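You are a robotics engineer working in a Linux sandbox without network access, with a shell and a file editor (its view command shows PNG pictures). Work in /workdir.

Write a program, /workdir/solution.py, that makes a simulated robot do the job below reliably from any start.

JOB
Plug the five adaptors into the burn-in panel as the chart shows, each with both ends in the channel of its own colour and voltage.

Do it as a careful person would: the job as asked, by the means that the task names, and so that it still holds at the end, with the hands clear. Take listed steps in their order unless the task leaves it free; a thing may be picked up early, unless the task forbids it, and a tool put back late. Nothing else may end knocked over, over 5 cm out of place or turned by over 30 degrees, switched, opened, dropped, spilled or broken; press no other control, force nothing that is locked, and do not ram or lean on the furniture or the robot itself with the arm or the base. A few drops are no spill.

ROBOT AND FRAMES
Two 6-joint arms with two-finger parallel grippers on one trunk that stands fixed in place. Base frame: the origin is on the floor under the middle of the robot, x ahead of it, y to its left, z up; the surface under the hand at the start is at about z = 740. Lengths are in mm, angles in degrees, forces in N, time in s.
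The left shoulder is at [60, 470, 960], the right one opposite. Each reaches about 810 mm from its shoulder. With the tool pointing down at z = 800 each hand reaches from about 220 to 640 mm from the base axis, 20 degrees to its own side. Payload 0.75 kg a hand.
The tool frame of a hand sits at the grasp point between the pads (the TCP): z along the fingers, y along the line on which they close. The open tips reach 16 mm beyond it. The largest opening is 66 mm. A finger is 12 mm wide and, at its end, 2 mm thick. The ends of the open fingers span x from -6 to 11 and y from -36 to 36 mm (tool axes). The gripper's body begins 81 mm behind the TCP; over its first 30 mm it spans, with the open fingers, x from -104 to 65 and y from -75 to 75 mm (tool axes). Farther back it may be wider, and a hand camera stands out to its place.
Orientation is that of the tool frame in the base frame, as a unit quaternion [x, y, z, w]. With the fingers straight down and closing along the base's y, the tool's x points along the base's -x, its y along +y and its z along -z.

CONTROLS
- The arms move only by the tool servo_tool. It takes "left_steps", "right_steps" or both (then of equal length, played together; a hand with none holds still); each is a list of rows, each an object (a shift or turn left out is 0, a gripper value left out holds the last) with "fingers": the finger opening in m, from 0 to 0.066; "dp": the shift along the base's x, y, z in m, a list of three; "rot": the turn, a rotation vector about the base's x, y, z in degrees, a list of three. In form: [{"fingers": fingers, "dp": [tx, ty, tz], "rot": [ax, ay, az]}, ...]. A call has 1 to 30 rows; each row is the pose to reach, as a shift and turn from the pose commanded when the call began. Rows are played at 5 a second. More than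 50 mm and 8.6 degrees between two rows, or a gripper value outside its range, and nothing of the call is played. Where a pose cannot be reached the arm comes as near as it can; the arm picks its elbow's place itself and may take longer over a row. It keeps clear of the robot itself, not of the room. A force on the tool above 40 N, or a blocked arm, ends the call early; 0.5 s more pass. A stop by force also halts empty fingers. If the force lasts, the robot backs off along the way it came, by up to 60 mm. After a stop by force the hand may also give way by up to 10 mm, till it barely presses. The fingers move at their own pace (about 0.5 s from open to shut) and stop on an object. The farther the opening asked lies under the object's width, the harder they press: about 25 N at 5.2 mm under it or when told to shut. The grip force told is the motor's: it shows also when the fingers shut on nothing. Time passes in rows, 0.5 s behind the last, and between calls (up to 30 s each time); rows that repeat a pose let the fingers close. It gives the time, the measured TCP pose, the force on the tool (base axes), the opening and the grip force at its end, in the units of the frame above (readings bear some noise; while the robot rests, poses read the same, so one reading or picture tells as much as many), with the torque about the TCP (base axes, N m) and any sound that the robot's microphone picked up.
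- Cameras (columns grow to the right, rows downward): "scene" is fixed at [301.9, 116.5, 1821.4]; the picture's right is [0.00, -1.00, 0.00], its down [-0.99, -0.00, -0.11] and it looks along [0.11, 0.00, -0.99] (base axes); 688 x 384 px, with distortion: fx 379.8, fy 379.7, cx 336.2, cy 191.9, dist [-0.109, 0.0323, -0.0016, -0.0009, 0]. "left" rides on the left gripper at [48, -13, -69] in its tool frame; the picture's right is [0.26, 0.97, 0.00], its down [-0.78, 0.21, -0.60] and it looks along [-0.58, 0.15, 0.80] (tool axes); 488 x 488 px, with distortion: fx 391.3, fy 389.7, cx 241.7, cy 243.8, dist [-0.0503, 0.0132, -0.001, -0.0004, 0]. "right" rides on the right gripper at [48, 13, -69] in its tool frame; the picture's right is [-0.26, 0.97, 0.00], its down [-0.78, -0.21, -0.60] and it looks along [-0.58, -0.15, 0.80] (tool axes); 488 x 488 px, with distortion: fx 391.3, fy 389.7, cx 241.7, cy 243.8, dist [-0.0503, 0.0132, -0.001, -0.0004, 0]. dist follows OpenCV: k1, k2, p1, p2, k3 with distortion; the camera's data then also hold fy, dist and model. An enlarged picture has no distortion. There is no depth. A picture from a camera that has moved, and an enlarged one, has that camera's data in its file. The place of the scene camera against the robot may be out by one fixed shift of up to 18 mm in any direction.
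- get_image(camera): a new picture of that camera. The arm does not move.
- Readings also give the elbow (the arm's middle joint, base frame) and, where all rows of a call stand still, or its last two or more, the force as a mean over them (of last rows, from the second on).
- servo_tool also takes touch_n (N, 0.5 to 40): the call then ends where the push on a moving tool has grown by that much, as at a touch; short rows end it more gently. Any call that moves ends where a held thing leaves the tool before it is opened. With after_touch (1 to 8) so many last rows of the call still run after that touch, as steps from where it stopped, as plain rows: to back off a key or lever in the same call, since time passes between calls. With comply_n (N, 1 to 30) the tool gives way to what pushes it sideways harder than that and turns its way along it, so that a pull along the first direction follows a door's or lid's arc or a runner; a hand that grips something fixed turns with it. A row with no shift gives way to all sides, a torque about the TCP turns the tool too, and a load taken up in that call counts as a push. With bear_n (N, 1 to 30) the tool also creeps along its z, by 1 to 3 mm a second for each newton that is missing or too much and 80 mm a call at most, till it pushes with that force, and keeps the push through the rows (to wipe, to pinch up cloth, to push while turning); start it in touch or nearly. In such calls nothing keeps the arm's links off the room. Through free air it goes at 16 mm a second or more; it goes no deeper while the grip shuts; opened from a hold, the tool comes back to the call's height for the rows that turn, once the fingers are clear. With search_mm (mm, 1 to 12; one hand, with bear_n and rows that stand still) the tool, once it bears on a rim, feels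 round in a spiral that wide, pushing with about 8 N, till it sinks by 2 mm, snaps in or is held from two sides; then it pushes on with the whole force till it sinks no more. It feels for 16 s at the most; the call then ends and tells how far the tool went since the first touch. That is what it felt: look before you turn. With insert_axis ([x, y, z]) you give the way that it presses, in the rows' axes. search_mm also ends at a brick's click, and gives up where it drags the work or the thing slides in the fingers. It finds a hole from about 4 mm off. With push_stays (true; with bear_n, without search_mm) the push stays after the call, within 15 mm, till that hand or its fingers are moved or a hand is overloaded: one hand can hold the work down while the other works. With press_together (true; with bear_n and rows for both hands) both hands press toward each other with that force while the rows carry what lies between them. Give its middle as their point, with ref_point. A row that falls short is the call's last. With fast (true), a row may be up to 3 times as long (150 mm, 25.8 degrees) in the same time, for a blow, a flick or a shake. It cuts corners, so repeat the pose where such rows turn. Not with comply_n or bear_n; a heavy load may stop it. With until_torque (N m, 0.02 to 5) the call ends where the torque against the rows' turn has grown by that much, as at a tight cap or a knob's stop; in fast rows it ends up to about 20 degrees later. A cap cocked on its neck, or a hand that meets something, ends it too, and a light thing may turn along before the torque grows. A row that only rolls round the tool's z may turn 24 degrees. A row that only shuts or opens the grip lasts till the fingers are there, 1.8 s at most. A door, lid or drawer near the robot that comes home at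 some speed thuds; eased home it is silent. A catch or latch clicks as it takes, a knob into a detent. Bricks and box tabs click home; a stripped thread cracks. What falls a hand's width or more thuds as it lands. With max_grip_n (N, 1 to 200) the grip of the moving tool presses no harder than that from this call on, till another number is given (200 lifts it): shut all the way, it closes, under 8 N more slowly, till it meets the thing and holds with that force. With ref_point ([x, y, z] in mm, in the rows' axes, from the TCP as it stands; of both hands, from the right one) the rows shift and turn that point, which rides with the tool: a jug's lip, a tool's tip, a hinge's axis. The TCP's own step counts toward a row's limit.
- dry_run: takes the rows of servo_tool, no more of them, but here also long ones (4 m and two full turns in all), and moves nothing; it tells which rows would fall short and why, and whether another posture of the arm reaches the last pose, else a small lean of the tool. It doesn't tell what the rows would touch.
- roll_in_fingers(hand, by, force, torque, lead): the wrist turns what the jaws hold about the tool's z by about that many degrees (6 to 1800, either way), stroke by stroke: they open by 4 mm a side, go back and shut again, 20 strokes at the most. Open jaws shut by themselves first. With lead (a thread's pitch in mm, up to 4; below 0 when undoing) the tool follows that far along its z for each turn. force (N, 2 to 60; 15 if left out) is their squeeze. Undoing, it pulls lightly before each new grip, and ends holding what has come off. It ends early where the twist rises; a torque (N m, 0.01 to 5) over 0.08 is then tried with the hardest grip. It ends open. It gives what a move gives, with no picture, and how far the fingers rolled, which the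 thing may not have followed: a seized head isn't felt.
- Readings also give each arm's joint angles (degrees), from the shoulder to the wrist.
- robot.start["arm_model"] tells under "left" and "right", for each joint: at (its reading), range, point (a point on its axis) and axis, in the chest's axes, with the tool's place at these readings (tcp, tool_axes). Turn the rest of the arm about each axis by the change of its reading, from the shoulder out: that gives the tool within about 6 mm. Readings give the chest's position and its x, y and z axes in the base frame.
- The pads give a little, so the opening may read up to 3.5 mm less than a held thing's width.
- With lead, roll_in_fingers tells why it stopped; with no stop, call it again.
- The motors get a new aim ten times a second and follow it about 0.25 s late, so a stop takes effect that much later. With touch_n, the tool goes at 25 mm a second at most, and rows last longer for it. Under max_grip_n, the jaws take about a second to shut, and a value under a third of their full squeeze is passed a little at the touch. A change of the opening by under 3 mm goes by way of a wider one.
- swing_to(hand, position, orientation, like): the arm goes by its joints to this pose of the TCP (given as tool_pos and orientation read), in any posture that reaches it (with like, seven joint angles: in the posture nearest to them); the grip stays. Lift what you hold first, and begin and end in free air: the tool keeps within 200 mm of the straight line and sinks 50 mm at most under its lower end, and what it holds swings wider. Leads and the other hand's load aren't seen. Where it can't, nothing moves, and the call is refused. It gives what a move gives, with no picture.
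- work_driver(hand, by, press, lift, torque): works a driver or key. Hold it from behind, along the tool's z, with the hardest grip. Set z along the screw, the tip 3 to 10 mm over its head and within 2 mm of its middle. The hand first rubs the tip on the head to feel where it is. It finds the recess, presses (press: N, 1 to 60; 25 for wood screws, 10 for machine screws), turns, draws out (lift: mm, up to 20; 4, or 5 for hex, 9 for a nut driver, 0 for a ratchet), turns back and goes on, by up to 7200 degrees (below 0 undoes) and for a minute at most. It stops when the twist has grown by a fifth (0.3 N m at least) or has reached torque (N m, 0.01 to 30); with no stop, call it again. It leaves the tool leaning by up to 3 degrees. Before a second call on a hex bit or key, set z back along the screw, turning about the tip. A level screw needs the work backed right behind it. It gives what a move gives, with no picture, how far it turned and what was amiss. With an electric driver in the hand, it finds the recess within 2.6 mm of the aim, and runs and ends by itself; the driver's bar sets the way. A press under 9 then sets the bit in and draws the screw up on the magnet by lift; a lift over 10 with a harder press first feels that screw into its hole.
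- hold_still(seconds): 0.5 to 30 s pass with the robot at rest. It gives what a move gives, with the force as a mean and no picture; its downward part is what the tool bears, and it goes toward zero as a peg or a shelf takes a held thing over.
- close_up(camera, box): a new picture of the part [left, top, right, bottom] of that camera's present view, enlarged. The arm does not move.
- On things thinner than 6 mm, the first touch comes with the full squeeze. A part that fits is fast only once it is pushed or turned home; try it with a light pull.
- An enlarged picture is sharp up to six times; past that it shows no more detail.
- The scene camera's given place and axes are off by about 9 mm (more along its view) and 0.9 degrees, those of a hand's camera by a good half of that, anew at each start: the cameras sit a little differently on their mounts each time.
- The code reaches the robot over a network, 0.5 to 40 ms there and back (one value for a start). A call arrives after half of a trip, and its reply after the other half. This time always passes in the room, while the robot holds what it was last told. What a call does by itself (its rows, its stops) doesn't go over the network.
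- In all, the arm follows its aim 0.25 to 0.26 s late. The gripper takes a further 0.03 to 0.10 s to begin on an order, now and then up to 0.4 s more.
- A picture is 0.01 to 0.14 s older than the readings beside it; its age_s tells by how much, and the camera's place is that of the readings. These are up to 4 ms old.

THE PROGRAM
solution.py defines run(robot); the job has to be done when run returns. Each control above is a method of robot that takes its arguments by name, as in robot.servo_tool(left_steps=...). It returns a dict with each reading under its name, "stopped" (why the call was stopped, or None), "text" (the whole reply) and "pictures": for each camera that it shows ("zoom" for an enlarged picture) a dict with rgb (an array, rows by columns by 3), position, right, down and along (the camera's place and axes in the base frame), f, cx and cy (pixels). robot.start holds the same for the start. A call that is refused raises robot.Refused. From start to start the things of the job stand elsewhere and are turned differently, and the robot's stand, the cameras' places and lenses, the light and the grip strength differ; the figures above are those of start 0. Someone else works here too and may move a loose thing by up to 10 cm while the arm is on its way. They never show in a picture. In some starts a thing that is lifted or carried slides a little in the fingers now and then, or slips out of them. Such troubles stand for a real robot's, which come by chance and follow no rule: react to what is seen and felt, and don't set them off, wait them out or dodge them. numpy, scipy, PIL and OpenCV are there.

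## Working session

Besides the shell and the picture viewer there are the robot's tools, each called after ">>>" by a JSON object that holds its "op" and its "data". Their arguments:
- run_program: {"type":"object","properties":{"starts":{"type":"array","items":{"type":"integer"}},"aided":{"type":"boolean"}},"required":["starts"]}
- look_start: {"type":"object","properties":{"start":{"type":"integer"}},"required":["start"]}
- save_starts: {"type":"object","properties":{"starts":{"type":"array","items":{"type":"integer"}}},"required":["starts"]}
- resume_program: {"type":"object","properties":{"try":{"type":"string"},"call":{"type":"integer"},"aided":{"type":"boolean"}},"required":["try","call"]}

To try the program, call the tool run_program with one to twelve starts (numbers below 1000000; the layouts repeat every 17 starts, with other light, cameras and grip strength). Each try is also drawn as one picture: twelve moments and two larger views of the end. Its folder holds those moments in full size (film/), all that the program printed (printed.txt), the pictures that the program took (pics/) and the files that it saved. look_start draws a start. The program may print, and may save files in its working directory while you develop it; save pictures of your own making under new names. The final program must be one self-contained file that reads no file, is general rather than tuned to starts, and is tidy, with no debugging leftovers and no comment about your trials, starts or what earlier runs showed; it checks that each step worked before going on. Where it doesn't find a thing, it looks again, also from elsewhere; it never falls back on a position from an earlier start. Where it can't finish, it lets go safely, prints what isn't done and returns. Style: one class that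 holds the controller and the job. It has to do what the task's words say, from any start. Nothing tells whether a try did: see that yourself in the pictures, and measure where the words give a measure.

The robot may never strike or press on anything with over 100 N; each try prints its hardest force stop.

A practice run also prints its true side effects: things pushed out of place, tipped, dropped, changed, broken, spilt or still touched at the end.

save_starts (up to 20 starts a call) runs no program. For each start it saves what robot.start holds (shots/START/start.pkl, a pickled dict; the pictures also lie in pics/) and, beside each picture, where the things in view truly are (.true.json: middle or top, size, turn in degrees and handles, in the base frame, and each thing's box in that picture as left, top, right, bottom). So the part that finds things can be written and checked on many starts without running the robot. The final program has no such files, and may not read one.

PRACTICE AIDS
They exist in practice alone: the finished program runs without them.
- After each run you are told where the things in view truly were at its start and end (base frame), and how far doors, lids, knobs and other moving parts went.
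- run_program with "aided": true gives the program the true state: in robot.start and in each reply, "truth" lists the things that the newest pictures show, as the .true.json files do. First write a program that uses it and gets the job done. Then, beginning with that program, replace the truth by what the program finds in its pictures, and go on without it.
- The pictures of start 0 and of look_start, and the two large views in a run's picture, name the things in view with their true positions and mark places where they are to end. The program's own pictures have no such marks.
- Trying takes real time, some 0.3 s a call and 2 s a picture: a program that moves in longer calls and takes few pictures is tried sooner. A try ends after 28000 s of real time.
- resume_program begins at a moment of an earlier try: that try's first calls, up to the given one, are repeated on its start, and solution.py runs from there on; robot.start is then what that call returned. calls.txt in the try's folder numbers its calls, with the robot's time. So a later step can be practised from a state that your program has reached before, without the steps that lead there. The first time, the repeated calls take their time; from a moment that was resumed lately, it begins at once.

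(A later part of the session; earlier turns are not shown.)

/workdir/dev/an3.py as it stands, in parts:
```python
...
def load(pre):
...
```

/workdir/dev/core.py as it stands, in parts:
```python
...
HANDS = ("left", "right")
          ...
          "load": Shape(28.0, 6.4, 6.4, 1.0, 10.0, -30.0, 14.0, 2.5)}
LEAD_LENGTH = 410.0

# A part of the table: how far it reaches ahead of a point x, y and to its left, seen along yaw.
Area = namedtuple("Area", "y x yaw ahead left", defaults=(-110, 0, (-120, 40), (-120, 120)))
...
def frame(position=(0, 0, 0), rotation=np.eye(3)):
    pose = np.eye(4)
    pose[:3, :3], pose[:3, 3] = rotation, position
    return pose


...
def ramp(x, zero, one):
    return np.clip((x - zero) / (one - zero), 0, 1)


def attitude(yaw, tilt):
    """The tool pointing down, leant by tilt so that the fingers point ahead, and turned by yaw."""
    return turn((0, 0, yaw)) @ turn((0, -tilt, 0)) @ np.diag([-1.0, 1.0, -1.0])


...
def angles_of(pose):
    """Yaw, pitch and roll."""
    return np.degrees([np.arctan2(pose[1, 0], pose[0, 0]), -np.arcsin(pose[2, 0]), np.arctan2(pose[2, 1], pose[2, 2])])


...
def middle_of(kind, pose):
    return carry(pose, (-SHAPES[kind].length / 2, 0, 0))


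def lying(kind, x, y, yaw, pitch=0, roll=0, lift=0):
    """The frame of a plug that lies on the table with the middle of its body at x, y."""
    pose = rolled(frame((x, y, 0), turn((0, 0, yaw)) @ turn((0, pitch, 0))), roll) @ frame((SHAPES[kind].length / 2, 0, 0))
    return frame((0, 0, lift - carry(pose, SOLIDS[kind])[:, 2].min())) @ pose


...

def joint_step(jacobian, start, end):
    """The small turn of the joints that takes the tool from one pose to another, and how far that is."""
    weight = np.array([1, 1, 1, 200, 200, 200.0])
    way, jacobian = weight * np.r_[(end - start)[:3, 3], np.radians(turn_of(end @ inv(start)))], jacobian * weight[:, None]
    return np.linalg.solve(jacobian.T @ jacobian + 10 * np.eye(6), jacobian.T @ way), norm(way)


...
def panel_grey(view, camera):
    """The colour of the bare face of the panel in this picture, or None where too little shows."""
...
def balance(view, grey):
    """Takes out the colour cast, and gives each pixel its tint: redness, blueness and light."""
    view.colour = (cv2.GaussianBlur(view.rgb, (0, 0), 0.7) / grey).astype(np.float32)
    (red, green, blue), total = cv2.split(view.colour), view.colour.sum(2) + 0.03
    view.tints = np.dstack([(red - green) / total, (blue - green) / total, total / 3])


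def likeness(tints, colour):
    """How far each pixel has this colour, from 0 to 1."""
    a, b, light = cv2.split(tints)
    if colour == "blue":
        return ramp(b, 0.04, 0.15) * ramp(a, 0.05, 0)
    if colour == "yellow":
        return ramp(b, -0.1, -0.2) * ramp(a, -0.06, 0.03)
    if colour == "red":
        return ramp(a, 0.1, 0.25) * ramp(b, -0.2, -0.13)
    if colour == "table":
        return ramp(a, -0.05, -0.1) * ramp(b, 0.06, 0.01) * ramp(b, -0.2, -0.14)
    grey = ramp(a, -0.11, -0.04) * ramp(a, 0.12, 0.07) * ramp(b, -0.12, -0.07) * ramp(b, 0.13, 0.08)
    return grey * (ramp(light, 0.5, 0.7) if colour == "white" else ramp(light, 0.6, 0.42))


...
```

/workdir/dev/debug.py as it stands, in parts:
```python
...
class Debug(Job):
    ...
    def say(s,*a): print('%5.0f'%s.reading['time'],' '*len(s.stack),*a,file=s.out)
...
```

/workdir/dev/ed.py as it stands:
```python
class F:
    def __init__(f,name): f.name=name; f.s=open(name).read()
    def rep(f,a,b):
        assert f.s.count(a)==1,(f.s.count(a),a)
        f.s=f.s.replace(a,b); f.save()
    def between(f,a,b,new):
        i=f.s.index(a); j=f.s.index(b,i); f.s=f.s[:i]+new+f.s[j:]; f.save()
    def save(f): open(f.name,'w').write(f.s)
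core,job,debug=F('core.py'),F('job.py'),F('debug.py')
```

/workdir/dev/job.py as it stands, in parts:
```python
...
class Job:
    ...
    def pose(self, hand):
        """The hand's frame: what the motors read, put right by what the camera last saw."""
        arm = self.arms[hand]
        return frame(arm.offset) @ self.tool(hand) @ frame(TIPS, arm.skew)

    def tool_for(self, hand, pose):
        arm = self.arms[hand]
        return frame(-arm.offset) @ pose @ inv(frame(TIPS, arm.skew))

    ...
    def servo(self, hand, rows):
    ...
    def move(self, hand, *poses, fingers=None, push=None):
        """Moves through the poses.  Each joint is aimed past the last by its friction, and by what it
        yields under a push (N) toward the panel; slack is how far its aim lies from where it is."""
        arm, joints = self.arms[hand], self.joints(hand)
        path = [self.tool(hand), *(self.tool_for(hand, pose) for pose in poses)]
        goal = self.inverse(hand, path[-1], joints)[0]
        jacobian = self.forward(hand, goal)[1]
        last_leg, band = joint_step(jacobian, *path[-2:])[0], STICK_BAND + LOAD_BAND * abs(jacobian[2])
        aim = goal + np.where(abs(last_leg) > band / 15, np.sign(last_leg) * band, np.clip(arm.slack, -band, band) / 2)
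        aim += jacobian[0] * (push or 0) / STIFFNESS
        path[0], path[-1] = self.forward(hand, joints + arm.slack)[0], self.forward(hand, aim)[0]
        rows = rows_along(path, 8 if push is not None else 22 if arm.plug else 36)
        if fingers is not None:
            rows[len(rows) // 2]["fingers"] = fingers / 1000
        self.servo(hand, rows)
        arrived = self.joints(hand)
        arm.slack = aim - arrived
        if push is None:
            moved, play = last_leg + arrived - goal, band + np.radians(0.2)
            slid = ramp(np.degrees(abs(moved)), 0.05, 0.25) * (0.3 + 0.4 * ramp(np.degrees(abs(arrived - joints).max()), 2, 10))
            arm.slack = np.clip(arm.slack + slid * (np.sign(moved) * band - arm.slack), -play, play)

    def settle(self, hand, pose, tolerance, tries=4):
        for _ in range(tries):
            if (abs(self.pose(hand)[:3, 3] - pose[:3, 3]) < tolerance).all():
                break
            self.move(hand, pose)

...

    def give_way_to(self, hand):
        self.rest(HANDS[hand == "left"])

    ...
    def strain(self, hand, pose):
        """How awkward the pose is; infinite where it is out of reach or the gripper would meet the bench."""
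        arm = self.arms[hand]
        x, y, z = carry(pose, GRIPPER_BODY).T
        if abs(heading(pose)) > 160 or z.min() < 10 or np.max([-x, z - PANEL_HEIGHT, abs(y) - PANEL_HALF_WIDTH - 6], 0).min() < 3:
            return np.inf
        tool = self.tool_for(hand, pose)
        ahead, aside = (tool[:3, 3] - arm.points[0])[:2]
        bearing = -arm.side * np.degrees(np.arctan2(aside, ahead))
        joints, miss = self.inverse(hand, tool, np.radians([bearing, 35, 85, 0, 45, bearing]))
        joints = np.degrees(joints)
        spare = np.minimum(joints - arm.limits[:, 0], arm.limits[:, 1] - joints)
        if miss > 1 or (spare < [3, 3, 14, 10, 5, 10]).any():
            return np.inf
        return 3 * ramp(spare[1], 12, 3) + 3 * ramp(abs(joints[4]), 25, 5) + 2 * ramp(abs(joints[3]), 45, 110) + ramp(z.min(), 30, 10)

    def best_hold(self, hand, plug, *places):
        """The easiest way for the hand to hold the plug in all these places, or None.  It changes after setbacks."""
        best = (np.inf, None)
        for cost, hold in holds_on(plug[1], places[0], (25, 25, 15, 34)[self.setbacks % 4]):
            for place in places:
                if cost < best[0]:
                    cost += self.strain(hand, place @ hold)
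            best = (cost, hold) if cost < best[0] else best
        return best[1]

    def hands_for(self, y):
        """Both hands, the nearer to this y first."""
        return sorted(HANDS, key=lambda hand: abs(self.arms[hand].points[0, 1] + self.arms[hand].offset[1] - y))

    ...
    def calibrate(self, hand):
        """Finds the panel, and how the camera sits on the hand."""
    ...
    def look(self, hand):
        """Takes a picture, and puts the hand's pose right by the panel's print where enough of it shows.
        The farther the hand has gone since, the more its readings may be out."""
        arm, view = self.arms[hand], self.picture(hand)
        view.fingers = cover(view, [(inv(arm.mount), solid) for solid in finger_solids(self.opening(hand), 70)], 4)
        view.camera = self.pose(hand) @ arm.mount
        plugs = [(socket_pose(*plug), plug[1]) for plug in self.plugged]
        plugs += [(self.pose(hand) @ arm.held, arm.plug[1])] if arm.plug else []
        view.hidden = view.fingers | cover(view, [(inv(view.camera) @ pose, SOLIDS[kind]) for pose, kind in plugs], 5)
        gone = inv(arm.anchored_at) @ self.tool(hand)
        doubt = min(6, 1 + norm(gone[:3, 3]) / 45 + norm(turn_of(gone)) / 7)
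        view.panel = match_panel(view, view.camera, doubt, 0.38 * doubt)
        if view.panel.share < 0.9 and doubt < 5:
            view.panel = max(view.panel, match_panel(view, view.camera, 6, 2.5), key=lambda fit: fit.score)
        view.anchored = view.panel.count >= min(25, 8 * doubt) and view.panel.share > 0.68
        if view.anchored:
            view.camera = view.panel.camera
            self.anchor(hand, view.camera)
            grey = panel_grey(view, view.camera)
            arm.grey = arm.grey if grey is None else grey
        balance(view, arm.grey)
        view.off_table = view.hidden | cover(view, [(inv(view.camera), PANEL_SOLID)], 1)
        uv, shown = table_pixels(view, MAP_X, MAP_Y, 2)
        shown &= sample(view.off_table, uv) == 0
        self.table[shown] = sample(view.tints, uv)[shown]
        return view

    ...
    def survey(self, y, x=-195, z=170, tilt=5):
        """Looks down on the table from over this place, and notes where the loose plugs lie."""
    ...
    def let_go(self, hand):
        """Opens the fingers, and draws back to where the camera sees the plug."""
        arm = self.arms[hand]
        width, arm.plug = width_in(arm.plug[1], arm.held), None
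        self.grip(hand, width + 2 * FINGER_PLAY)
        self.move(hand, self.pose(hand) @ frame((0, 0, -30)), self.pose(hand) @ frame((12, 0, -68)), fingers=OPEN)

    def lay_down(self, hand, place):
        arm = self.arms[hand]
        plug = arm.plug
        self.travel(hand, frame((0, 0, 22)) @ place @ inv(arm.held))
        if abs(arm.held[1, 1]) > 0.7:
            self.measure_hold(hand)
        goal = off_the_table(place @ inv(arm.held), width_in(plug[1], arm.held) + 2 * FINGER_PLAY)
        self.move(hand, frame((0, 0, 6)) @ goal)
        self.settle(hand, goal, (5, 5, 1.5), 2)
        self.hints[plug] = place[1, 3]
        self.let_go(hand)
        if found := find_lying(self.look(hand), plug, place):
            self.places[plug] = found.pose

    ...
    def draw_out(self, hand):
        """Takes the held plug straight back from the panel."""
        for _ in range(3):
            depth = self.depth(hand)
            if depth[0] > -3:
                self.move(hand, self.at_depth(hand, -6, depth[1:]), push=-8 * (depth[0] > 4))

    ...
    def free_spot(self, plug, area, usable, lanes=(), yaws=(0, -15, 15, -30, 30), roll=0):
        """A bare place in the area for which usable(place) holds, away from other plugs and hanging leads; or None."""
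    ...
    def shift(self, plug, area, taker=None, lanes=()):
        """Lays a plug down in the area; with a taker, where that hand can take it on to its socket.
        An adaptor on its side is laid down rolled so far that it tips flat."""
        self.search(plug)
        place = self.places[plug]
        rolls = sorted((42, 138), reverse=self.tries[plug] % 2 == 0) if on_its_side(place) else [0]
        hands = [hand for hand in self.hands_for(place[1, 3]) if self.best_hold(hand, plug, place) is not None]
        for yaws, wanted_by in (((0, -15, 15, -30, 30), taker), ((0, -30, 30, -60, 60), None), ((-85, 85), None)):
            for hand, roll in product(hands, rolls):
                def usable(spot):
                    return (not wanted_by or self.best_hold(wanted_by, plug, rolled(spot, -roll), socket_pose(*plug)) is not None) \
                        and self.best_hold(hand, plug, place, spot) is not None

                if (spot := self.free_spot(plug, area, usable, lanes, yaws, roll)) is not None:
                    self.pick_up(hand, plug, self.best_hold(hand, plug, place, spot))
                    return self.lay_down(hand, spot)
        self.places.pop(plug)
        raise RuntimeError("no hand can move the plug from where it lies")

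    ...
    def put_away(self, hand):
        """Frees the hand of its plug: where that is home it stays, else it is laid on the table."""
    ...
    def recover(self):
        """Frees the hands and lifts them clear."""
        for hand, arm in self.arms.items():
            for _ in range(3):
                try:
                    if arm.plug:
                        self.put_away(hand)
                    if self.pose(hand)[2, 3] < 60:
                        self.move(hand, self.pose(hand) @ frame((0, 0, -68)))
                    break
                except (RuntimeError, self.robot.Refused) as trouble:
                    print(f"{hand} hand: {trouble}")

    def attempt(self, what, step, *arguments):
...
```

```bash
cd /workdir/dev; cp core.py core_v4.py; cp job.py job_v4.py; cat > e.py <<'E'
from ed import *
core.rep('''def likeness(tints, colour):''','''def balance_by_table(view, grey):
    """Like balance, for a picture without the panel: the table tells how bright it is."""
    balance(view, grey)
    bare = likeness(view.tints, "table") > 0.8
    if bare.mean() > 0.1:
        balance(view, grey * np.median(view.tints[bare, 2]) / TABLE_LIGHT)


def likeness(tints, colour):''')
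core.rep('''LEAD_LENGTH = 410.0
''','''LEAD_LENGTH = 410.0
TABLE_LIGHT = 0.45                                         # against the bare face of the panel
''')
core.rep('''def joint_step(''','''def wrist_bend(joints):
    """By how many degrees the wrist is bent down from the line of the forearm.  It locks when straight."""
    return np.degrees(joints[4]) * np.cos(joints[3])


def joint_step(''')
job.rep('''            grey = panel_grey(view, view.camera)
            arm.grey = arm.grey if grey is None else grey
        balance(view, arm.grey)
''','''        if view.anchored and (grey := panel_grey(view, view.camera)) is not None:
            arm.grey = grey
            balance(view, grey)
        else:
            balance_by_table(view, arm.grey)
''')
job.rep('''        joints = np.degrees(joints)
        spare = np.minimum(joints - arm.limits[:, 0], arm.limits[:, 1] - joints)
        if miss > 1 or (spare < [3, 3, 14, 10, 5, 10]).any():
            return np.inf
        return 3 * ramp(spare[1], 12, 3) + 3 * ramp(abs(joints[4]), 25, 5) + 2 * ramp(abs(joints[3]), 45, 110) + ramp(z.min(), 30, 10)

    def best_hold(self, hand, plug, *places):
        """The easiest way for the hand to hold the plug in all these places, or None.  It changes after setbacks."""
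''','''        bend, joints = wrist_bend(joints), np.degrees(joints)
        spare = np.minimum(joints - arm.limits[:, 0], arm.limits[:, 1] - joints)
        if miss > 1 or bend < 10 or (spare < [3, 3, 14, 90, 5, 10]).any():
            return np.inf
        return 3 * ramp(spare[1], 12, 3) + 3 * ramp(bend, 25, 5) + ramp(abs(joints[3]), 45, 85) + ramp(z.min(), 30, 10)

    def rate_holds(self, hand, plug, *places):
        """The cost of the easiest way to hold the plug in all these places, and that hold.  It changes after setbacks."""
''')
job.rep('''            best = (cost, hold) if cost < best[0] else best
        return best[1]
''','''            best = (cost, hold) if cost < best[0] else best
        return best

    def best_hold(self, hand, plug, *places):
        return self.rate_holds(hand, plug, *places)[1]
''')
job.rep('''        hands = [hand for hand in self.hands_for(place[1, 3]) if self.best_hold(hand, plug, place) is not None]
''','''        costs = {hand: self.rate_holds(hand, plug, place)[0] for hand in self.hands_for(place[1, 3])}
        hands = sorted((hand for hand in costs if costs[hand] < np.inf), key=lambda hand: costs[hand] > 4)
''')
job.rep('''            arm.slack = np.clip(arm.slack + slid * (np.sign(moved) * band - arm.slack), -play, play)
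''','''            arm.slack = np.clip(arm.slack + slid * (np.sign(moved) * band - arm.slack), -play, play)
            if norm((self.pose(hand) - poses[-1])[:3, 3]) > 45:
                raise RuntimeError("the hand did not get there")
''')
job.rep('''        self.settle(hand, goal, (5, 5, 1.5), 2)
        self.hints[plug] = place[1, 3]
''','''        self.settle(hand, goal, (5, 5, 1.5), 2)
        if self.pose(hand)[2, 3] > goal[2, 3] + 12:
            raise RuntimeError("the plug does not come down on the table")
        self.hints[plug] = place[1, 3]
''')
job.rep('''    def give_way_to(self, hand):''','''    def unwind(self, hand):
        """Bends a wrist down again that has locked or turned over."""
        joints = self.joints(hand)
        if wrist_bend(joints) < 5 or abs(joints[3]) > np.pi / 2:
            tool = self.tool_for(hand, frame((-170, self.pose(hand)[1, 3], 150), attitude(0, 0)))
            bearing = float(np.degrees(joints[0]))
            self.reading.update(self.robot.swing_to(hand=hand, position=tool[:3, 3].tolist(), like=[bearing, 20, 0, 100, 0, 60, bearing],
                                                    orientation=Rotation.from_matrix(tool[:3, :3]).as_quat().tolist()))
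            self.arms[hand].slack = np.zeros(6)

    def give_way_to(self, hand):''')
job.rep('''                try:
                    if arm.plug:
''','''                try:
                    self.unwind(hand)
                    if arm.plug:
''')
E
python e.py; grep -n "def put_away" -A32 job.py
```

```text
627:    def put_away(self, hand):
628-        """Frees the hand of its plug: where that is home it stays, else it is laid on the table."""
629-        arm = self.arms[hand]
630-        if self.snapped or arm.plug in self.plugged:
631-            self.plugged.add(arm.plug)
632-            return self.let_go(hand)
633-        if self.pose(hand)[0, 3] > -50 and self.pose(hand)[2, 3] > 35:
634-            self.draw_out(hand)
635-        roll = 0 if abs(arm.held[1, 1]) > 0.7 else 90
636-        spot = self.free_spot(arm.plug, Area(self.pose(hand)[1, 3]), lambda spot: self.strain(hand, spot @ inv(arm.held)) < np.inf,
637-                              yaws=(0, -30, 30, -85, 85, 180), roll=roll)
638-        if spot is None:
639-            spot = lying(arm.plug[1], *middle_of(arm.plug[1], self.pose(hand) @ arm.held)[:2], angles_of(self.pose(hand) @ arm.held)[0], 0, roll)
640-        self.lay_down(hand, spot)
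641-
642-    def recover(self):
643-        """Frees the hands and lifts them clear."""
644-        for hand, arm in self.arms.items():
645-            for _ in range(3):
646-                try:
647-                    self.unwind(hand)
648-                    if arm.plug:
649-                        self.put_away(hand)
650-                    if self.pose(hand)[2, 3] < 60:
651-                        self.move(hand, self.pose(hand) @ frame((0, 0, -68)))
652-                    break
653-                except (RuntimeError, self.robot.Refused) as trouble:
654-                    print(f"{hand} hand: {trouble}")
655-
656-    def attempt(self, what, step, *arguments):
657-        try:
658-            step(*arguments)
659-            return True
```

```bash
cd /workdir/dev; cat > e.py <<'E'
from ed import *
job.rep('''            tool = self.tool_for(hand, frame((-170, self.pose(hand)[1, 3], 150), attitude(0, 0)))
''','''            self.servo(hand, [{"dp": [0, 0, lift]} for lift in (0.02, 0.04, 0.06)])
            tool = self.tool_for(hand, frame((-170, self.pose(hand)[1, 3], 150), attitude(0, 0)))
''')
job.between('''    def put_away(self, hand):''','''    def attempt(self''','''    def put_away(self, hand, on_the_spot):
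        """Frees the hand of its plug: where that is home it stays, else it is laid on the table."""
        arm = self.arms[hand]
        if self.snapped or arm.plug in self.plugged:
            self.plugged.add(arm.plug)
            return self.let_go(hand)
        if self.pose(hand)[0, 3] > -50 and self.pose(hand)[2, 3] > 35:
            self.draw_out(hand)
        kind, held, roll = arm.plug[1], self.pose(hand) @ arm.held, 0 if abs(arm.held[1, 1]) > 0.7 else 90
        x, y, _ = middle_of(kind, held)
        spot = None if on_the_spot else self.free_spot(arm.plug, Area(y), lambda spot: self.strain(hand, spot @ inv(arm.held)) < np.inf,
                                                       yaws=(0, -30, 30, -85, 85, 180), roll=roll)
        self.lay_down(hand, lying(kind, min(x, -60), y, angles_of(held)[0], 0, roll) if spot is None else spot)

    def recover(self):
        """Frees the hands and lifts them clear."""
        for hand, arm in self.arms.items():
            for on_the_spot in (False, True, False, True):
                try:
                    self.unwind(hand)
                    if arm.plug:
                        self.put_away(hand, on_the_spot)
                    if self.pose(hand)[2, 3] < 60:
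                        self.move(hand, self.pose(hand) @ frame((0, 0, -68)))
                    break
                except (RuntimeError, self.robot.Refused) as trouble:
                    print(f"{hand} hand: {trouble}")

''')
E
python e.py; cat > x_wind.py <<'E'


def EXPERIMENT(j):
    for hand in HANDS: j.calibrate(hand)
    j.survey(10)
    def wind():
        j.move('left', frame((-101,61,80),attitude(-28,42)))
        j.move('left', frame((-68,44,57),attitude(-28,42)))
        j.move('left', frame((-68,44,40),attitude(-28,44)))
        j.move('left', frame((-216,0,60),attitude(-58,44)))
        j.move('left', frame((-216,0,60),attitude(-58,44)))
        raise RuntimeError('no lock')
    j.attempt('wind',wind)
    j.say(j.reading['left_joint angles'], j.pose('left')[:3,3])
    j.survey(230)
    j.survey(-70)
    print(open('trace.txt').read()[-2500:])
E
cat core.py job.py debug.py x_wind.py > ../solution.py; python lint.py
```

```text
undefined set()
no attr set()
unused {'npic', '_'}
```

>>> {"op": "run_program", "data": {"starts": [9]}}

```text
start 9: the program ran to its end; ended at 23 s after 13 calls; force stops 0; side effects: none; picture: runs/017_start9/film.png
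truly, at the start (base frame, mm): adaptor lead middle [320.0, 254.0, 744.0]; mains adaptor middle [451.0, 283.0, 752.0], turned -89.0 degrees; barrel plug middle [456.0, 231.0, 746.0], turned -90.0 degrees; adaptor lead middle [339.0, 391.0, 743.0]; mains adaptor middle [473.0, 390.0, 752.0], turned -102.0 degrees; barrel plug middle [466.0, 338.0, 746.0], turned -102.0 degrees; adaptor lead middle [331.0, 68.0, 743.0]; mains adaptor middle [463.0, 38.0, 752.0], turned -115.0 degrees; barrel plug middle [444.0, -11.0, 746.0], turned -115.0 degrees; adaptor lead middle [286.0, -176.0, 743.0]; mains adaptor middle [390.0, -91.0, 752.0], turned -62.0 degrees; barrel plug middle [418.0, -135.0, 746.0], turned -62.0 degrees; adaptor lead middle [367.0, 204.0, 744.0]; mains adaptor middle [494.0, 162.0, 752.0], turned -118.0 degrees; barrel plug middle [473.0, 114.0, 746.0], turned -120.0 degrees
truly, at the end (base frame, mm): adaptor lead middle [320.0, 254.0, 744.0]; mains adaptor middle [451.0, 283.0, 752.0], turned -89.0 degrees; barrel plug middle [456.0, 231.0, 746.0], turned -90.0 degrees; adaptor lead middle [339.0, 391.0, 743.0]; mains adaptor middle [473.0, 390.0, 752.0], turned -102.0 degrees; barrel plug middle [466.0, 338.0, 746.0], turned -102.0 degrees; adaptor lead middle [331.0, 68.0, 743.0]; mains adaptor middle [463.0, 38.0, 752.0], turned -115.0 degrees; barrel plug middle [444.0, -11.0, 746.0], turned -115.0 degrees; adaptor lead middle [286.0, -176.0, 743.0]; mains adaptor middle [390.0, -91.0, 752.0], turned -62.0 degrees; barrel plug middle [418.0, -135.0, 746.0], turned -62.0 degrees; adaptor lead middle [367.0, 204.0, 744.0]; mains adaptor middle [494.0, 162.0, 752.0], turned -118.0 degrees; barrel plug middle [473.0, 114.0, 746.0], turned -120.0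 degrees; bus bar middle [358.0, -375.0, 755.0], turned -90.0 degrees
wind: the hand did not get there
    0  calibrate left
    0  calibrate right
    0  survey 10
    4   MISS right [-200. -420.  190.] [-1.3 -0.8  7.5] [ 0.6  0.4 -0.6] [31.0, -1.1, 0.0, 111.6, 1.3, 70.4, 28.8]
    6   look 0 l 376 1.0  [-200.8   13.7  165.8] d [-1.6  1.3 -1. ] [-0.   0.2 -2.3]
    6  places whil(-74 101 6 y-0) redm(-34 26 12 y-29) redl(-59 -20 6 y-29)
    9  MISS left [-101.   61.   80.] [-5.2  2.9  0.1] [0.3 2.6 0.7] [38.0, 16.8, 0.0, 123.9, -49.9, 3.6, 60.2]
   11  MISS left [-68.  44.  57.] [ 4.8 -4.9  4.8] [-0.9 -0.3  0.2] [37.2, 25.7, 0.0, 115.0, -108.8, 2.8, 117.8]
   13  recover 
   18  [43.3, 20.3, 0.0, 93.1, 4.1, 67.8, 43.2] [-175.1   34.8  141.8]
   18  survey 230
   19   look 1 l 271 1.0  [-195.2  230.7  173.7] d [-1.6  2.8  1.8] [ 0.6  1.5 -0.3]
   19  places whil(-74 101 6 y-0) redm(-34 26 12 y-29) redl(-59 -20 6 y-29) blum(-54 257 12 y-12) blul(-65 206 6 y-11)
   19  survey -70
   23   MISS left [-195.  -70.  170.] [ 0.2  2.4 -6. ] [ 1.   0.4 -0.4] [55.8, 28.4, 0.0, 75.8, -1.5, 71.8, 57.2]
   23   look 2 l 350 1.0  [-193.4  -71.9  161.9] d [ 1.4 -4.3 -2.1] [-0.9 -1.9  0.5]
   23  places whil(-74 101 6 y-0) redm(-34 26 12 y-28) redl(-59 -20 6 y-29) blum(-54 257 12 y-12) blul(-65 206 6 y-11) blam(-65 -97 14 y-24 p-0 r7)
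```

```bash
cd /workdir/dev; cat core.py job.py debug.py > ../solution.py
```

```text
(no output)
```

>>> {"op": "run_program", "data": {"starts": [24,25,26,17,32,19,20,22,23]}}

```text
start 24: the program ran to its end; ended at 571 s after 546 calls; force stops 0; side effects: none; picture: runs/018_start24/film.png
truly, at the start (base frame, mm): adaptor lead middle [302.0, 184.0, 743.0]; mains adaptor middle [411.0, 257.0, 752.0], turned -66.0 degrees; barrel plug middle [441.0, 214.0, 746.0], turned -71.0 degrees; adaptor lead middle [307.0, 356.0, 743.0]; mains adaptor middle [441.0, 370.0, 752.0], turned -96.0 degrees; barrel plug middle [439.0, 318.0, 746.0], turned -96.0 degrees; adaptor lead middle [312.0, 64.0, 743.0]; mains adaptor middle [441.0, 21.0, 752.0], turned -119.0 degrees; barrel plug middle [418.0, -25.0, 746.0], turned -120.0 degrees; adaptor lead middle [320.0, -77.0, 743.0]; mains adaptor middle [449.0, -115.0, 752.0], turned -118.0 degrees; barrel plug middle [428.0, -163.0, 746.0], turned -118.0 degrees; adaptor lead middle [336.0, 97.0, 744.0]; mains adaptor middle [457.0, 157.0, 752.0], turned -76.0 degrees; barrel plug middle [474.0, 108.0, 746.0], turned -76.0 degrees
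truly, at the end (base frame, mm): adaptor lead middle [399.0, 382.0, 767.0]; mains adaptor middle [527.0, 408.0, 795.0], turned -90.0 degrees; barrel plug middle [531.0, 348.0, 795.0], turned -90.0 degrees; adaptor lead middle [399.0, 250.0, 766.0]; mains adaptor middle [527.0, 284.0, 795.0], turned -90.0 degrees; barrel plug middle [531.0, 224.0, 795.0], turned -90.0 degrees; adaptor lead middle [403.0, 128.0, 760.0]; mains adaptor middle [527.0, 160.0, 795.0], turned -89.0 degrees; barrel plug middle [531.0, 100.0, 795.0], turned -89.0 degrees; adaptor lead middle [399.0, 11.0, 767.0]; mains adaptor middle [527.0, 36.0, 795.0], turned -89.0 degrees; barrel plug middle [530.0, -23.0, 795.0], turned -93.0 degrees; adaptor lead middle [401.0, -130.0, 766.0]; mains adaptor middle [527.0, -88.0, 795.0], turned -91.0 degrees; barrel plug middle [531.0, -148.0, 795.0], turned -90.0 degrees; bus bar middle [358.0, -375.0, 755.0], turned -90.0 degrees
All five adaptors are plugged in.

start 25: the program ran to its end; ended at 620 s after 594 calls; force stops 0; side effects: none; picture: runs/018_start25/film.png
truly, at the start (base frame, mm): adaptor lead middle [328.0, 219.0, 744.0]; mains adaptor middle [447.0, 282.0, 752.0], turned -73.0 degrees; barrel plug middle [465.0, 233.0, 746.0], turned -74.0 degrees; adaptor lead middle [323.0, 344.0, 743.0]; mains adaptor middle [443.0, 404.0, 752.0], turned -75.0 degrees; barrel plug middle [460.0, 355.0, 746.0], turned -75.0 degrees; adaptor lead middle [299.0, -47.0, 743.0]; mains adaptor middle [424.0, 1.0, 752.0], turned -81.0 degrees; barrel plug middle [437.0, -50.0, 746.0], turned -81.0 degrees; adaptor lead middle [327.0, -190.0, 743.0]; mains adaptor middle [440.0, -116.0, 752.0], turned -69.0 degrees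; barrel plug middle [462.0, -163.0, 746.0], turned -69.0 degrees; adaptor lead middle [350.0, 186.0, 744.0]; mains adaptor middle [488.0, 176.0, 752.0], turned -107.0 degrees; barrel plug middle [470.0, 127.0, 746.0], turned -97.0 degrees
truly, at the end (base frame, mm): adaptor lead middle [399.0, 379.0, 766.0]; mains adaptor middle [527.0, 408.0, 795.0], turned -90.0 degrees; barrel plug middle [531.0, 348.0, 795.0], turned -89.0 degrees; adaptor lead middle [399.0, 251.0, 767.0]; mains adaptor middle [527.0, 284.0, 795.0], turned -90.0 degrees; barrel plug middle [531.0, 224.0, 795.0], turned -90.0 degrees; adaptor lead middle [399.0, 137.0, 767.0]; mains adaptor middle [527.0, 160.0, 795.0], turned -89.0 degrees; barrel plug middle [531.0, 100.0, 795.0], turned -90.0 degrees; adaptor lead middle [399.0, 9.0, 766.0]; mains adaptor middle [527.0, 36.0, 795.0], turned -89.0 degrees; barrel plug middle [531.0, -24.0, 795.0], turned -90.0 degrees; adaptor lead middle [401.0, -125.0, 764.0]; mains adaptor middle [527.0, -88.0, 795.0], turned -91.0 degrees; barrel plug middle [531.0, -148.0, 795.0], turned -91.0 degrees; bus bar middle [358.0, -375.0, 755.0], turned -90.0 degrees
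All five adaptors are plugged in.

start 26: the program ran to its end; ended at 531 s after 494 calls; force stops 0; side effects: none; picture: runs/018_start26/film.png
truly, at the start (base frame, mm): adaptor lead middle [320.0, 254.0, 744.0]; mains adaptor middle [451.0, 283.0, 752.0], turned -89.0 degrees; barrel plug middle [456.0, 231.0, 746.0], turned -90.0 degrees; adaptor lead middle [339.0, 391.0, 743.0]; mains adaptor middle [473.0, 390.0, 752.0], turned -102.0 degrees; barrel plug middle [466.0, 338.0, 746.0], turned -102.0 degrees; adaptor lead middle [331.0, 68.0, 743.0]; mains adaptor middle [463.0, 38.0, 752.0], turned -115.0 degrees; barrel plug middle [444.0, -11.0, 746.0], turned -115.0 degrees; adaptor lead middle [286.0, -176.0, 743.0]; mains adaptor middle [390.0, -91.0, 752.0], turned -62.0 degrees; barrel plug middle [418.0, -135.0, 746.0], turned -62.0 degrees; adaptor lead middle [367.0, 204.0, 744.0]; mains adaptor middle [494.0, 162.0, 752.0], turned -118.0 degrees; barrel plug middle [473.0, 114.0, 746.0], turned -120.0 degrees; bus bar middle [358.0, -375.0, 755.0], turned -90.0 degrees
truly, at the end (base frame, mm): adaptor lead middle [399.0, 382.0, 766.0]; mains adaptor middle [527.0, 408.0, 795.0], turned -90.0 degrees; barrel plug middle [531.0, 348.0, 795.0], turned -90.0 degrees; adaptor lead middle [399.0, 249.0, 767.0]; mains adaptor middle [527.0, 284.0, 795.0], turned -90.0 degrees; barrel plug middle [531.0, 224.0, 795.0], turned -90.0 degrees; adaptor lead middle [399.0, 136.0, 767.0]; mains adaptor middle [527.0, 160.0, 795.0], turned -89.0 degrees; barrel plug middle [531.0, 100.0, 795.0], turned -89.0 degrees; adaptor lead middle [399.0, 9.0, 767.0]; mains adaptor middle [527.0, 36.0, 795.0], turned -89.0 degrees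; barrel plug middle [531.0, -24.0, 795.0], turned -90.0 degrees; adaptor lead middle [400.0, -119.0, 765.0]; mains adaptor middle [527.0, -88.0, 795.0], turned -90.0 degrees; barrel plug middle [531.0, -148.0, 795.0], turned -90.0 degrees; bus bar middle [358.0, -375.0, 755.0], turned -90.0 degrees
All five adaptors are plugged in.

start 17: the program ran to its end; ended at 567 s after 535 calls; force stops 0; side effects: none; picture: runs/018_start17/film.png
truly, at the start (base frame, mm): adaptor lead middle [330.0, 246.0, 744.0]; mains adaptor middle [463.0, 264.0, 752.0], turned -92.0 degrees; barrel plug middle [464.0, 212.0, 746.0], turned -93.0 degrees; adaptor lead middle [336.0, 315.0, 744.0]; mains adaptor middle [439.0, 401.0, 752.0], turned -59.0 degrees; barrel plug middle [468.0, 357.0, 746.0], turned -65.0 degrees; adaptor lead middle [334.0, 52.0, 743.0]; mains adaptor middle [465.0, 21.0, 752.0], turned -114.0 degrees; barrel plug middle [446.0, -28.0, 746.0], turned -116.0 degrees; adaptor lead middle [290.0, -140.0, 743.0]; mains adaptor middle [411.0, -82.0, 752.0], turned -76.0 degrees; barrel plug middle [427.0, -131.0, 746.0], turned -76.0 degrees; adaptor lead middle [317.0, 123.0, 744.0]; mains adaptor middle [455.0, 137.0, 752.0], turned -92.0 degrees; barrel plug middle [447.0, 86.0, 746.0], turned -97.0 degrees
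truly, at the end (base frame, mm): adaptor lead middle [401.0, 389.0, 765.0]; mains adaptor middle [527.0, 408.0, 795.0], turned -90.0 degrees; barrel plug middle [531.0, 348.0, 795.0], turned -90.0 degrees; adaptor lead middle [401.0, 250.0, 766.0]; mains adaptor middle [527.0, 284.0, 795.0], turned -90.0 degrees; barrel plug middle [531.0, 224.0, 795.0], turned -90.0 degrees; adaptor lead middle [399.0, 135.0, 767.0]; mains adaptor middle [527.0, 160.0, 795.0], turned -89.0 degrees; barrel plug middle [531.0, 100.0, 795.0], turned -90.0 degrees; adaptor lead middle [399.0, 9.0, 766.0]; mains adaptor middle [527.0, 36.0, 795.0], turned -90.0 degrees; barrel plug middle [531.0, -24.0, 795.0], turned -91.0 degrees; adaptor lead middle [400.0, -132.0, 766.0]; mains adaptor middle [527.0, -88.0, 795.0], turned -90.0 degrees; barrel plug middle [531.0, -148.0, 795.0], turned -90.0 degrees; bus bar middle [358.0, -375.0, 755.0], turned -90.0 degrees
All five adaptors are plugged in.

start 32: the program ran to its end; ended at 705 s after 619 calls; force stops 0; side effects: none; picture: runs/018_start32/film.png
truly, at the start (base frame, mm): adaptor lead middle [358.0, 270.0, 743.0]; mains adaptor middle [489.0, 303.0, 752.0], turned -87.0 degrees; barrel plug middle [495.0, 251.0, 746.0], turned -88.0 degrees; adaptor lead middle [366.0, 445.0, 743.0]; mains adaptor middle [494.0, 407.0, 752.0], turned -118.0 degrees; barrel plug middle [473.0, 359.0, 746.0], turned -118.0 degrees; adaptor lead middle [345.0, -56.0, 744.0]; mains adaptor middle [434.0, 45.0, 752.0], turned -53.0 degrees; barrel plug middle [468.0, 6.0, 746.0], turned -53.0 degrees; adaptor lead middle [308.0, -110.0, 743.0]; mains adaptor middle [442.0, -110.0, 752.0], turned -100.0 degrees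; barrel plug middle [436.0, -162.0, 746.0], turned -100.0 degrees; adaptor lead middle [341.0, 152.0, 743.0]; mains adaptor middle [469.0, 196.0, 752.0], turned -83.0 degrees; barrel plug middle [479.0, 144.0, 746.0], turned -83.0 degrees
truly, at the end (base frame, mm): adaptor lead middle [399.0, 382.0, 767.0]; mains adaptor middle [527.0, 408.0, 795.0], turned -90.0 degrees; barrel plug middle [531.0, 348.0, 795.0], turned -90.0 degrees; adaptor lead middle [394.0, 326.0, 756.0]; mains adaptor middle [494.0, 407.0, 752.0], turned -118.0 degrees; barrel plug middle [531.0, 224.0, 795.0], turned -90.0 degrees; adaptor lead middle [399.0, 128.0, 766.0]; mains adaptor middle [527.0, 160.0, 795.0], turned -90.0 degrees; barrel plug middle [531.0, 100.0, 795.0], turned -89.0 degrees; adaptor lead middle [399.0, 10.0, 766.0]; mains adaptor middle [527.0, 36.0, 795.0], turned -90.0 degrees; barrel plug middle [531.0, -24.0, 795.0], turned -91.0 degrees; adaptor lead middle [399.0, -118.0, 766.0]; mains adaptor middle [527.0, -88.0, 795.0], turned -91.0 degrees; barrel plug middle [531.0, -148.0, 795.0], turned -91.0 degrees; bus bar middle [358.0, -375.0, 755.0], turned -90.0 degrees
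blue mains: no hand can move the plug from where it lies
blue mains: no hand can move the plug from where it lies
blue mains: no hand can move the plug from where it lies
blue mains: no hand can move the plug from where it lies
blue mains: no hand can move the plug from where it lies
blue mains: no hand can move the plug from where it lies
blue mains: no hand can move the plug from where it lies
blue mains: no hand can move the plug from where it lies
blue mains: no hand can move the plug from where it lies
blue mains: no hand can move the plug from where it lies
blue mains: no hand can move the plug from where it lies
blue mains: no hand can move the plug from where it lies
blue mains: no hand can move the plug from where it lies
blue mains: no hand can move the plug from where it lies
Not plugged in: blue mains

start 19: the program ran to its end; ended at 692 s after 624 calls; force stops 0; side effects: none; picture: runs/018_start19/film.png
truly, at the start (base frame, mm): adaptor lead middle [315.0, 326.0, 743.0]; mains adaptor middle [448.0, 302.0, 752.0], turned -112.0 degrees; barrel plug middle [432.0, 252.0, 746.0], turned -112.0 degrees; adaptor lead middle [355.0, 354.0, 744.0]; mains adaptor middle [469.0, 426.0, 752.0], turned -70.0 degrees; barrel plug middle [491.0, 379.0, 746.0], turned -69.0 degrees; adaptor lead middle [314.0, -27.0, 743.0]; mains adaptor middle [442.0, 23.0, 752.0], turned -79.0 degrees; barrel plug middle [449.0, -28.0, 746.0], turned -84.0 degrees; adaptor lead middle [310.0, -99.0, 744.0]; mains adaptor middle [444.0, -95.0, 752.0], turned -99.0 degrees; barrel plug middle [440.0, -147.0, 746.0], turned -100.0 degrees; adaptor lead middle [309.0, 169.0, 743.0]; mains adaptor middle [441.0, 196.0, 752.0], turned -90.0 degrees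; barrel plug middle [445.0, 144.0, 746.0], turned -90.0 degrees; bus bar middle [358.0, -375.0, 755.0], turned -90.0 degrees
truly, at the end (base frame, mm): adaptor lead middle [403.0, 351.0, 768.0]; mains adaptor middle [527.0, 408.0, 795.0], turned -90.0 degrees; barrel plug middle [531.0, 348.0, 795.0], turned -90.0 degrees; adaptor lead middle [401.0, 316.0, 755.0]; mains adaptor middle [527.0, 284.0, 795.0], turned -90.0 degrees; barrel plug middle [496.0, 379.0, 746.0], turned -35.0 degrees; adaptor lead middle [399.0, 134.0, 767.0]; mains adaptor middle [527.0, 160.0, 795.0], turned -89.0 degrees; barrel plug middle [531.0, 100.0, 795.0], turned -89.0 degrees; adaptor lead middle [404.0, -24.0, 768.0]; mains adaptor middle [527.0, 36.0, 795.0], turned -89.0 degrees; barrel plug middle [531.0, -24.0, 795.0], turned -91.0 degrees; adaptor lead middle [417.0, -69.0, 768.0]; mains adaptor middle [526.0, -88.0, 795.0], turned -91.0 degrees; barrel plug middle [531.0, -148.0, 795.0], turned -91.0 degrees; bus bar middle [358.0, -375.0, 755.0], turned -90.0 degrees
blue load: no hand can move the plug from where it lies
blue load: no hand can move the plug from where it lies
blue load: no hand can move the plug from where it lies
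blue and white leads: the plug cannot be carried round the other
red load: the plug slipped out of the fingers
blue load: no hand can move the plug from where it lies
blue load: no hand can move the plug from where it lies
blue load: no hand can move the plug from where it lies
blue load: no hand can move the plug from where it lies
blue load: no hand can move the plug from where it lies
blue load: no hand can move the plug from where it lies
blue load: no hand can move the plug from where it lies
blue load: no hand can move the plug from where it lies
blue load: no hand can move the plug from where it lies
blue load: no hand can move the plug from where it lies
blue load: no hand can move the plug from where it lies
blue load: no hand can move the plug from where it lies
blue load: no hand can move the plug from where it lies
blue load: no hand can move the plug from where it lies
Not plugged in: blue load

start 20: the program ran to its end; ended at 572 s after 541 calls; force stops 1, the hardest at 40 N; side effects: none; picture: runs/018_start20/film.png
truly, at the start (base frame, mm): adaptor lead middle [360.0, 270.0, 743.0]; mains adaptor middle [492.0, 297.0, 752.0], turned -90.0 degrees; barrel plug middle [496.0, 245.0, 746.0], turned -90.0 degrees; adaptor lead middle [324.0, 384.0, 743.0]; mains adaptor middle [453.0, 420.0, 752.0], turned -86.0 degrees; barrel plug middle [461.0, 369.0, 746.0], turned -86.0 degrees; adaptor lead middle [341.0, -20.0, 743.0]; mains adaptor middle [473.0, 6.0, 752.0], turned -90.0 degrees; barrel plug middle [477.0, -46.0, 746.0], turned -90.0 degrees; adaptor lead middle [270.0, -134.0, 743.0]; mains adaptor middle [402.0, -107.0, 752.0], turned -90.0 degrees; barrel plug middle [406.0, -159.0, 746.0], turned -90.0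 degrees; adaptor lead middle [336.0, 130.0, 743.0]; mains adaptor middle [471.0, 127.0, 752.0], turned -103.0 degrees; barrel plug middle [463.0, 75.0, 746.0], turned -103.0 degrees
truly, at the end (base frame, mm): adaptor lead middle [399.0, 383.0, 767.0]; mains adaptor middle [527.0, 408.0, 795.0], turned -90.0 degrees; barrel plug middle [531.0, 348.0, 795.0], turned -90.0 degrees; adaptor lead middle [399.0, 255.0, 767.0]; mains adaptor middle [527.0, 284.0, 795.0], turned -89.0 degrees; barrel plug middle [531.0, 224.0, 795.0], turned -90.0 degrees; adaptor lead middle [399.0, 135.0, 767.0]; mains adaptor middle [527.0, 160.0, 795.0], turned -89.0 degrees; barrel plug middle [531.0, 100.0, 795.0], turned -89.0 degrees; adaptor lead middle [399.0, 9.0, 767.0]; mains adaptor middle [527.0, 36.0, 795.0], turned -89.0 degrees; barrel plug middle [530.0, -24.0, 795.0], turned -90.0 degrees; adaptor lead middle [399.0, -118.0, 767.0]; mains adaptor middle [527.0, -88.0, 795.0], turned -91.0 degrees; barrel plug middle [531.0, -148.0, 795.0], turned -90.0 degrees; bus bar middle [358.0, -375.0, 755.0], turned -90.0 degrees
blue load: stopped in row 1 (left hand): the force on the tool passed its limit at 40 N (the readings are from after the stop); the commanded pose is now the measured one
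All five adaptors are plugged in.

start 22: the program ran to its end; ended at 708 s after 681 calls; force stops 0; side effects: none; picture: runs/018_start22/film.png
truly, at the start (base frame, mm): adaptor lead middle [327.0, 214.0, 743.0]; mains adaptor middle [454.0, 261.0, 752.0], turned -82.0 degrees; barrel plug middle [465.0, 210.0, 746.0], turned -82.0 degrees; adaptor lead middle [348.0, 389.0, 743.0]; mains adaptor middle [469.0, 447.0, 752.0], turned -76.0 degrees; barrel plug middle [485.0, 397.0, 746.0], turned -76.0 degrees; adaptor lead middle [342.0, 30.0, 743.0]; mains adaptor middle [473.0, 62.0, 752.0], turned -88.0 degrees; barrel plug middle [479.0, 11.0, 746.0], turned -88.0 degrees; adaptor lead middle [353.0, -69.0, 743.0]; mains adaptor middle [486.0, -52.0, 752.0], turned -94.0 degrees; barrel plug middle [486.0, -104.0, 746.0], turned -94.0 degrees; adaptor lead middle [300.0, 133.0, 743.0]; mains adaptor middle [431.0, 164.0, 752.0], turned -88.0 degrees; barrel plug middle [436.0, 112.0, 746.0], turned -88.0 degrees; earth bar middle [390.0, -375.0, 753.0], turned -90.0 degrees
truly, at the end (base frame, mm): adaptor lead middle [399.0, 383.0, 767.0]; mains adaptor middle [527.0, 408.0, 795.0], turned -90.0 degrees; barrel plug middle [531.0, 348.0, 795.0], turned -90.0 degrees; adaptor lead middle [394.0, 308.0, 754.0]; mains adaptor middle [527.0, 284.0, 795.0], turned -90.0 degrees; barrel plug middle [486.0, 397.0, 746.0], turned -51.0 degrees; adaptor lead middle [399.0, 135.0, 768.0]; mains adaptor middle [527.0, 160.0, 795.0], turned -90.0 degrees; barrel plug middle [530.0, 100.0, 795.0], turned -91.0 degrees; adaptor lead middle [399.0, 10.0, 767.0]; mains adaptor middle [527.0, 36.0, 795.0], turned -90.0 degrees; barrel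 plug middle [531.0, -24.0, 795.0], turned -91.0 degrees; adaptor lead middle [400.0, -132.0, 766.0]; mains adaptor middle [527.0, -88.0, 795.0], turned -91.0 degrees; barrel plug middle [531.0, -148.0, 795.0], turned -91.0 degrees; bus bar middle [358.0, -375.0, 755.0], turned -90.0 degrees
blue load: no hand can move the plug from where it lies
blue load: no hand can move the plug from where it lies
blue load: no hand can move the plug from where it lies
blue load: no hand can move the plug from where it lies
blue load: no hand can move the plug from where it lies
blue load: no hand can move the plug from where it lies
blue load: no hand can move the plug from where it lies
blue load: no hand can move the plug from where it lies
blue load: no hand can move the plug from where it lies
blue load: no hand can move the plug from where it lies
blue load: no hand can move the plug from where it lies
blue load: no hand can move the plug from where it lies
blue load: no hand can move the plug from where it lies
blue load: no hand can move the plug from where it lies
Not plugged in: blue load

start 23: the program ran to its end; ended at 479 s after 467 calls; force stops 0; side effects: none; picture: runs/018_start23/film.png
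truly, at the start (base frame, mm): adaptor lead middle [268.0, 280.0, 743.0]; mains adaptor middle [401.0, 260.0, 752.0], turned -110.0 degrees; barrel plug middle [387.0, 210.0, 746.0], turned -110.0 degrees; adaptor lead middle [321.0, 385.0, 743.0]; mains adaptor middle [455.0, 397.0, 752.0], turned -96.0 degrees; barrel plug middle [453.0, 345.0, 746.0], turned -96.0 degrees; adaptor lead middle [305.0, 17.0, 743.0]; mains adaptor middle [434.0, 53.0, 752.0], turned -86.0 degrees; barrel plug middle [442.0, 1.0, 746.0], turned -86.0 degrees; adaptor lead middle [282.0, -168.0, 743.0]; mains adaptor middle [392.0, -90.0, 752.0], turned -66.0 degrees; barrel plug middle [416.0, -136.0, 746.0], turned -66.0 degrees; adaptor lead middle [364.0, 105.0, 743.0]; mains adaptor middle [475.0, 182.0, 752.0], turned -67.0 degrees; barrel plug middle [499.0, 136.0, 746.0], turned -67.0 degrees
truly, at the end (base frame, mm): adaptor lead middle [399.0, 382.0, 767.0]; mains adaptor middle [527.0, 408.0, 795.0], turned -90.0 degrees; barrel plug middle [531.0, 348.0, 795.0], turned -90.0 degrees; adaptor lead middle [399.0, 261.0, 767.0]; mains adaptor middle [527.0, 284.0, 795.0], turned -89.0 degrees; barrel plug middle [531.0, 224.0, 795.0], turned -89.0 degrees; adaptor lead middle [399.0, 135.0, 767.0]; mains adaptor middle [527.0, 160.0, 795.0], turned -90.0 degrees; barrel plug middle [531.0, 100.0, 795.0], turned -89.0 degrees; adaptor lead middle [399.0, 10.0, 767.0]; mains adaptor middle [527.0, 36.0, 795.0], turned -90.0 degrees; barrel plug middle [531.0, -24.0, 795.0], turned -91.0 degrees; adaptor lead middle [399.0, -111.0, 767.0]; mains adaptor middle [527.0, -88.0, 795.0], turned -91.0 degrees; barrel plug middle [531.0, -148.0, 795.0], turned -90.0 degrees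; bus bar middle [358.0, -375.0, 755.0], turned -90.0 degrees
All five adaptors are plugged in.
```

```bash
cd /workdir/dev; cat > an16.py <<'E'
import pickle,glob,numpy as np
np.set_printoptions(suppress=True,precision=1,linewidth=200)
for d in sorted(glob.glob('../runs/01[234]_*')):
    try: st,rec=pickle.load(open(d+'/rec.pkl','rb'))
    except Exception: continue
    out=[]
    for hand,rows,_,r,tag in rec:
        q=np.array(r[hand+'_joint angles']); u=q[5]*np.cos(np.radians(q[4])); v=q[5]*np.sin(np.radians(q[4]))
        if u<11 and tag=='close_on': out.append('t%.0f u%.0f v%.0f w%.1f'%(r['time'],u,v,r[hand+'_gripper_width']))
    print(d[8:],out)
E
python an16.py; grep -n "TROUBLE" ../runs/018_start20/trace.txt ../runs/018_start19/trace.txt | head -8 | cut -c1-200
```

```text
012_start0 []
012_start3 []
013_start1 []
013_start2 []
013_start4 ['t96 u10 v-2 w11.1', 't708 u6 v-24 w11.1']
013_start6 []
013_start7 []
013_start8 []
014_start1 []
014_start10 []
014_start11 []
014_start12 []
014_start13 []
014_start14 ['t110 u0 v-26 w31.1', 't194 u0 v-1 w0.1', 't196 u0 v-1 w29.1']
014_start15 ['t209 u8 v12 w30.9']
014_start16 []
014_start4 []
014_start7 []
014_start8 []
014_start9 []
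../runs/018_start20/trace.txt:216:  248     TROUBLE stopped in row 1 (left hand): the force on the tool passed its limit at 40 N (the readings are from after the stop); the commanded pose is now the m
../runs/018_start19/trace.txt:72:   77   TROUBLE the plug cannot be carried round the other
../runs/018_start19/trace.txt:112:  117    TROUBLE the plug slipped out of the fingers
../runs/018_start19/trace.txt:242:  257   TROUBLE no hand can move the plug from where it lies
../runs/018_start19/trace.txt:261:  271   TROUBLE no hand can move the plug from where it lies
../runs/018_start19/trace.txt:280:  286   TROUBLE no hand can move the plug from where it lies
../runs/018_start19/trace.txt:299:  301   TROUBLE no hand can move the plug from where it lies
../runs/018_start19/trace.txt:319:  315   TROUBLE no hand can move the plug from where it lies
```

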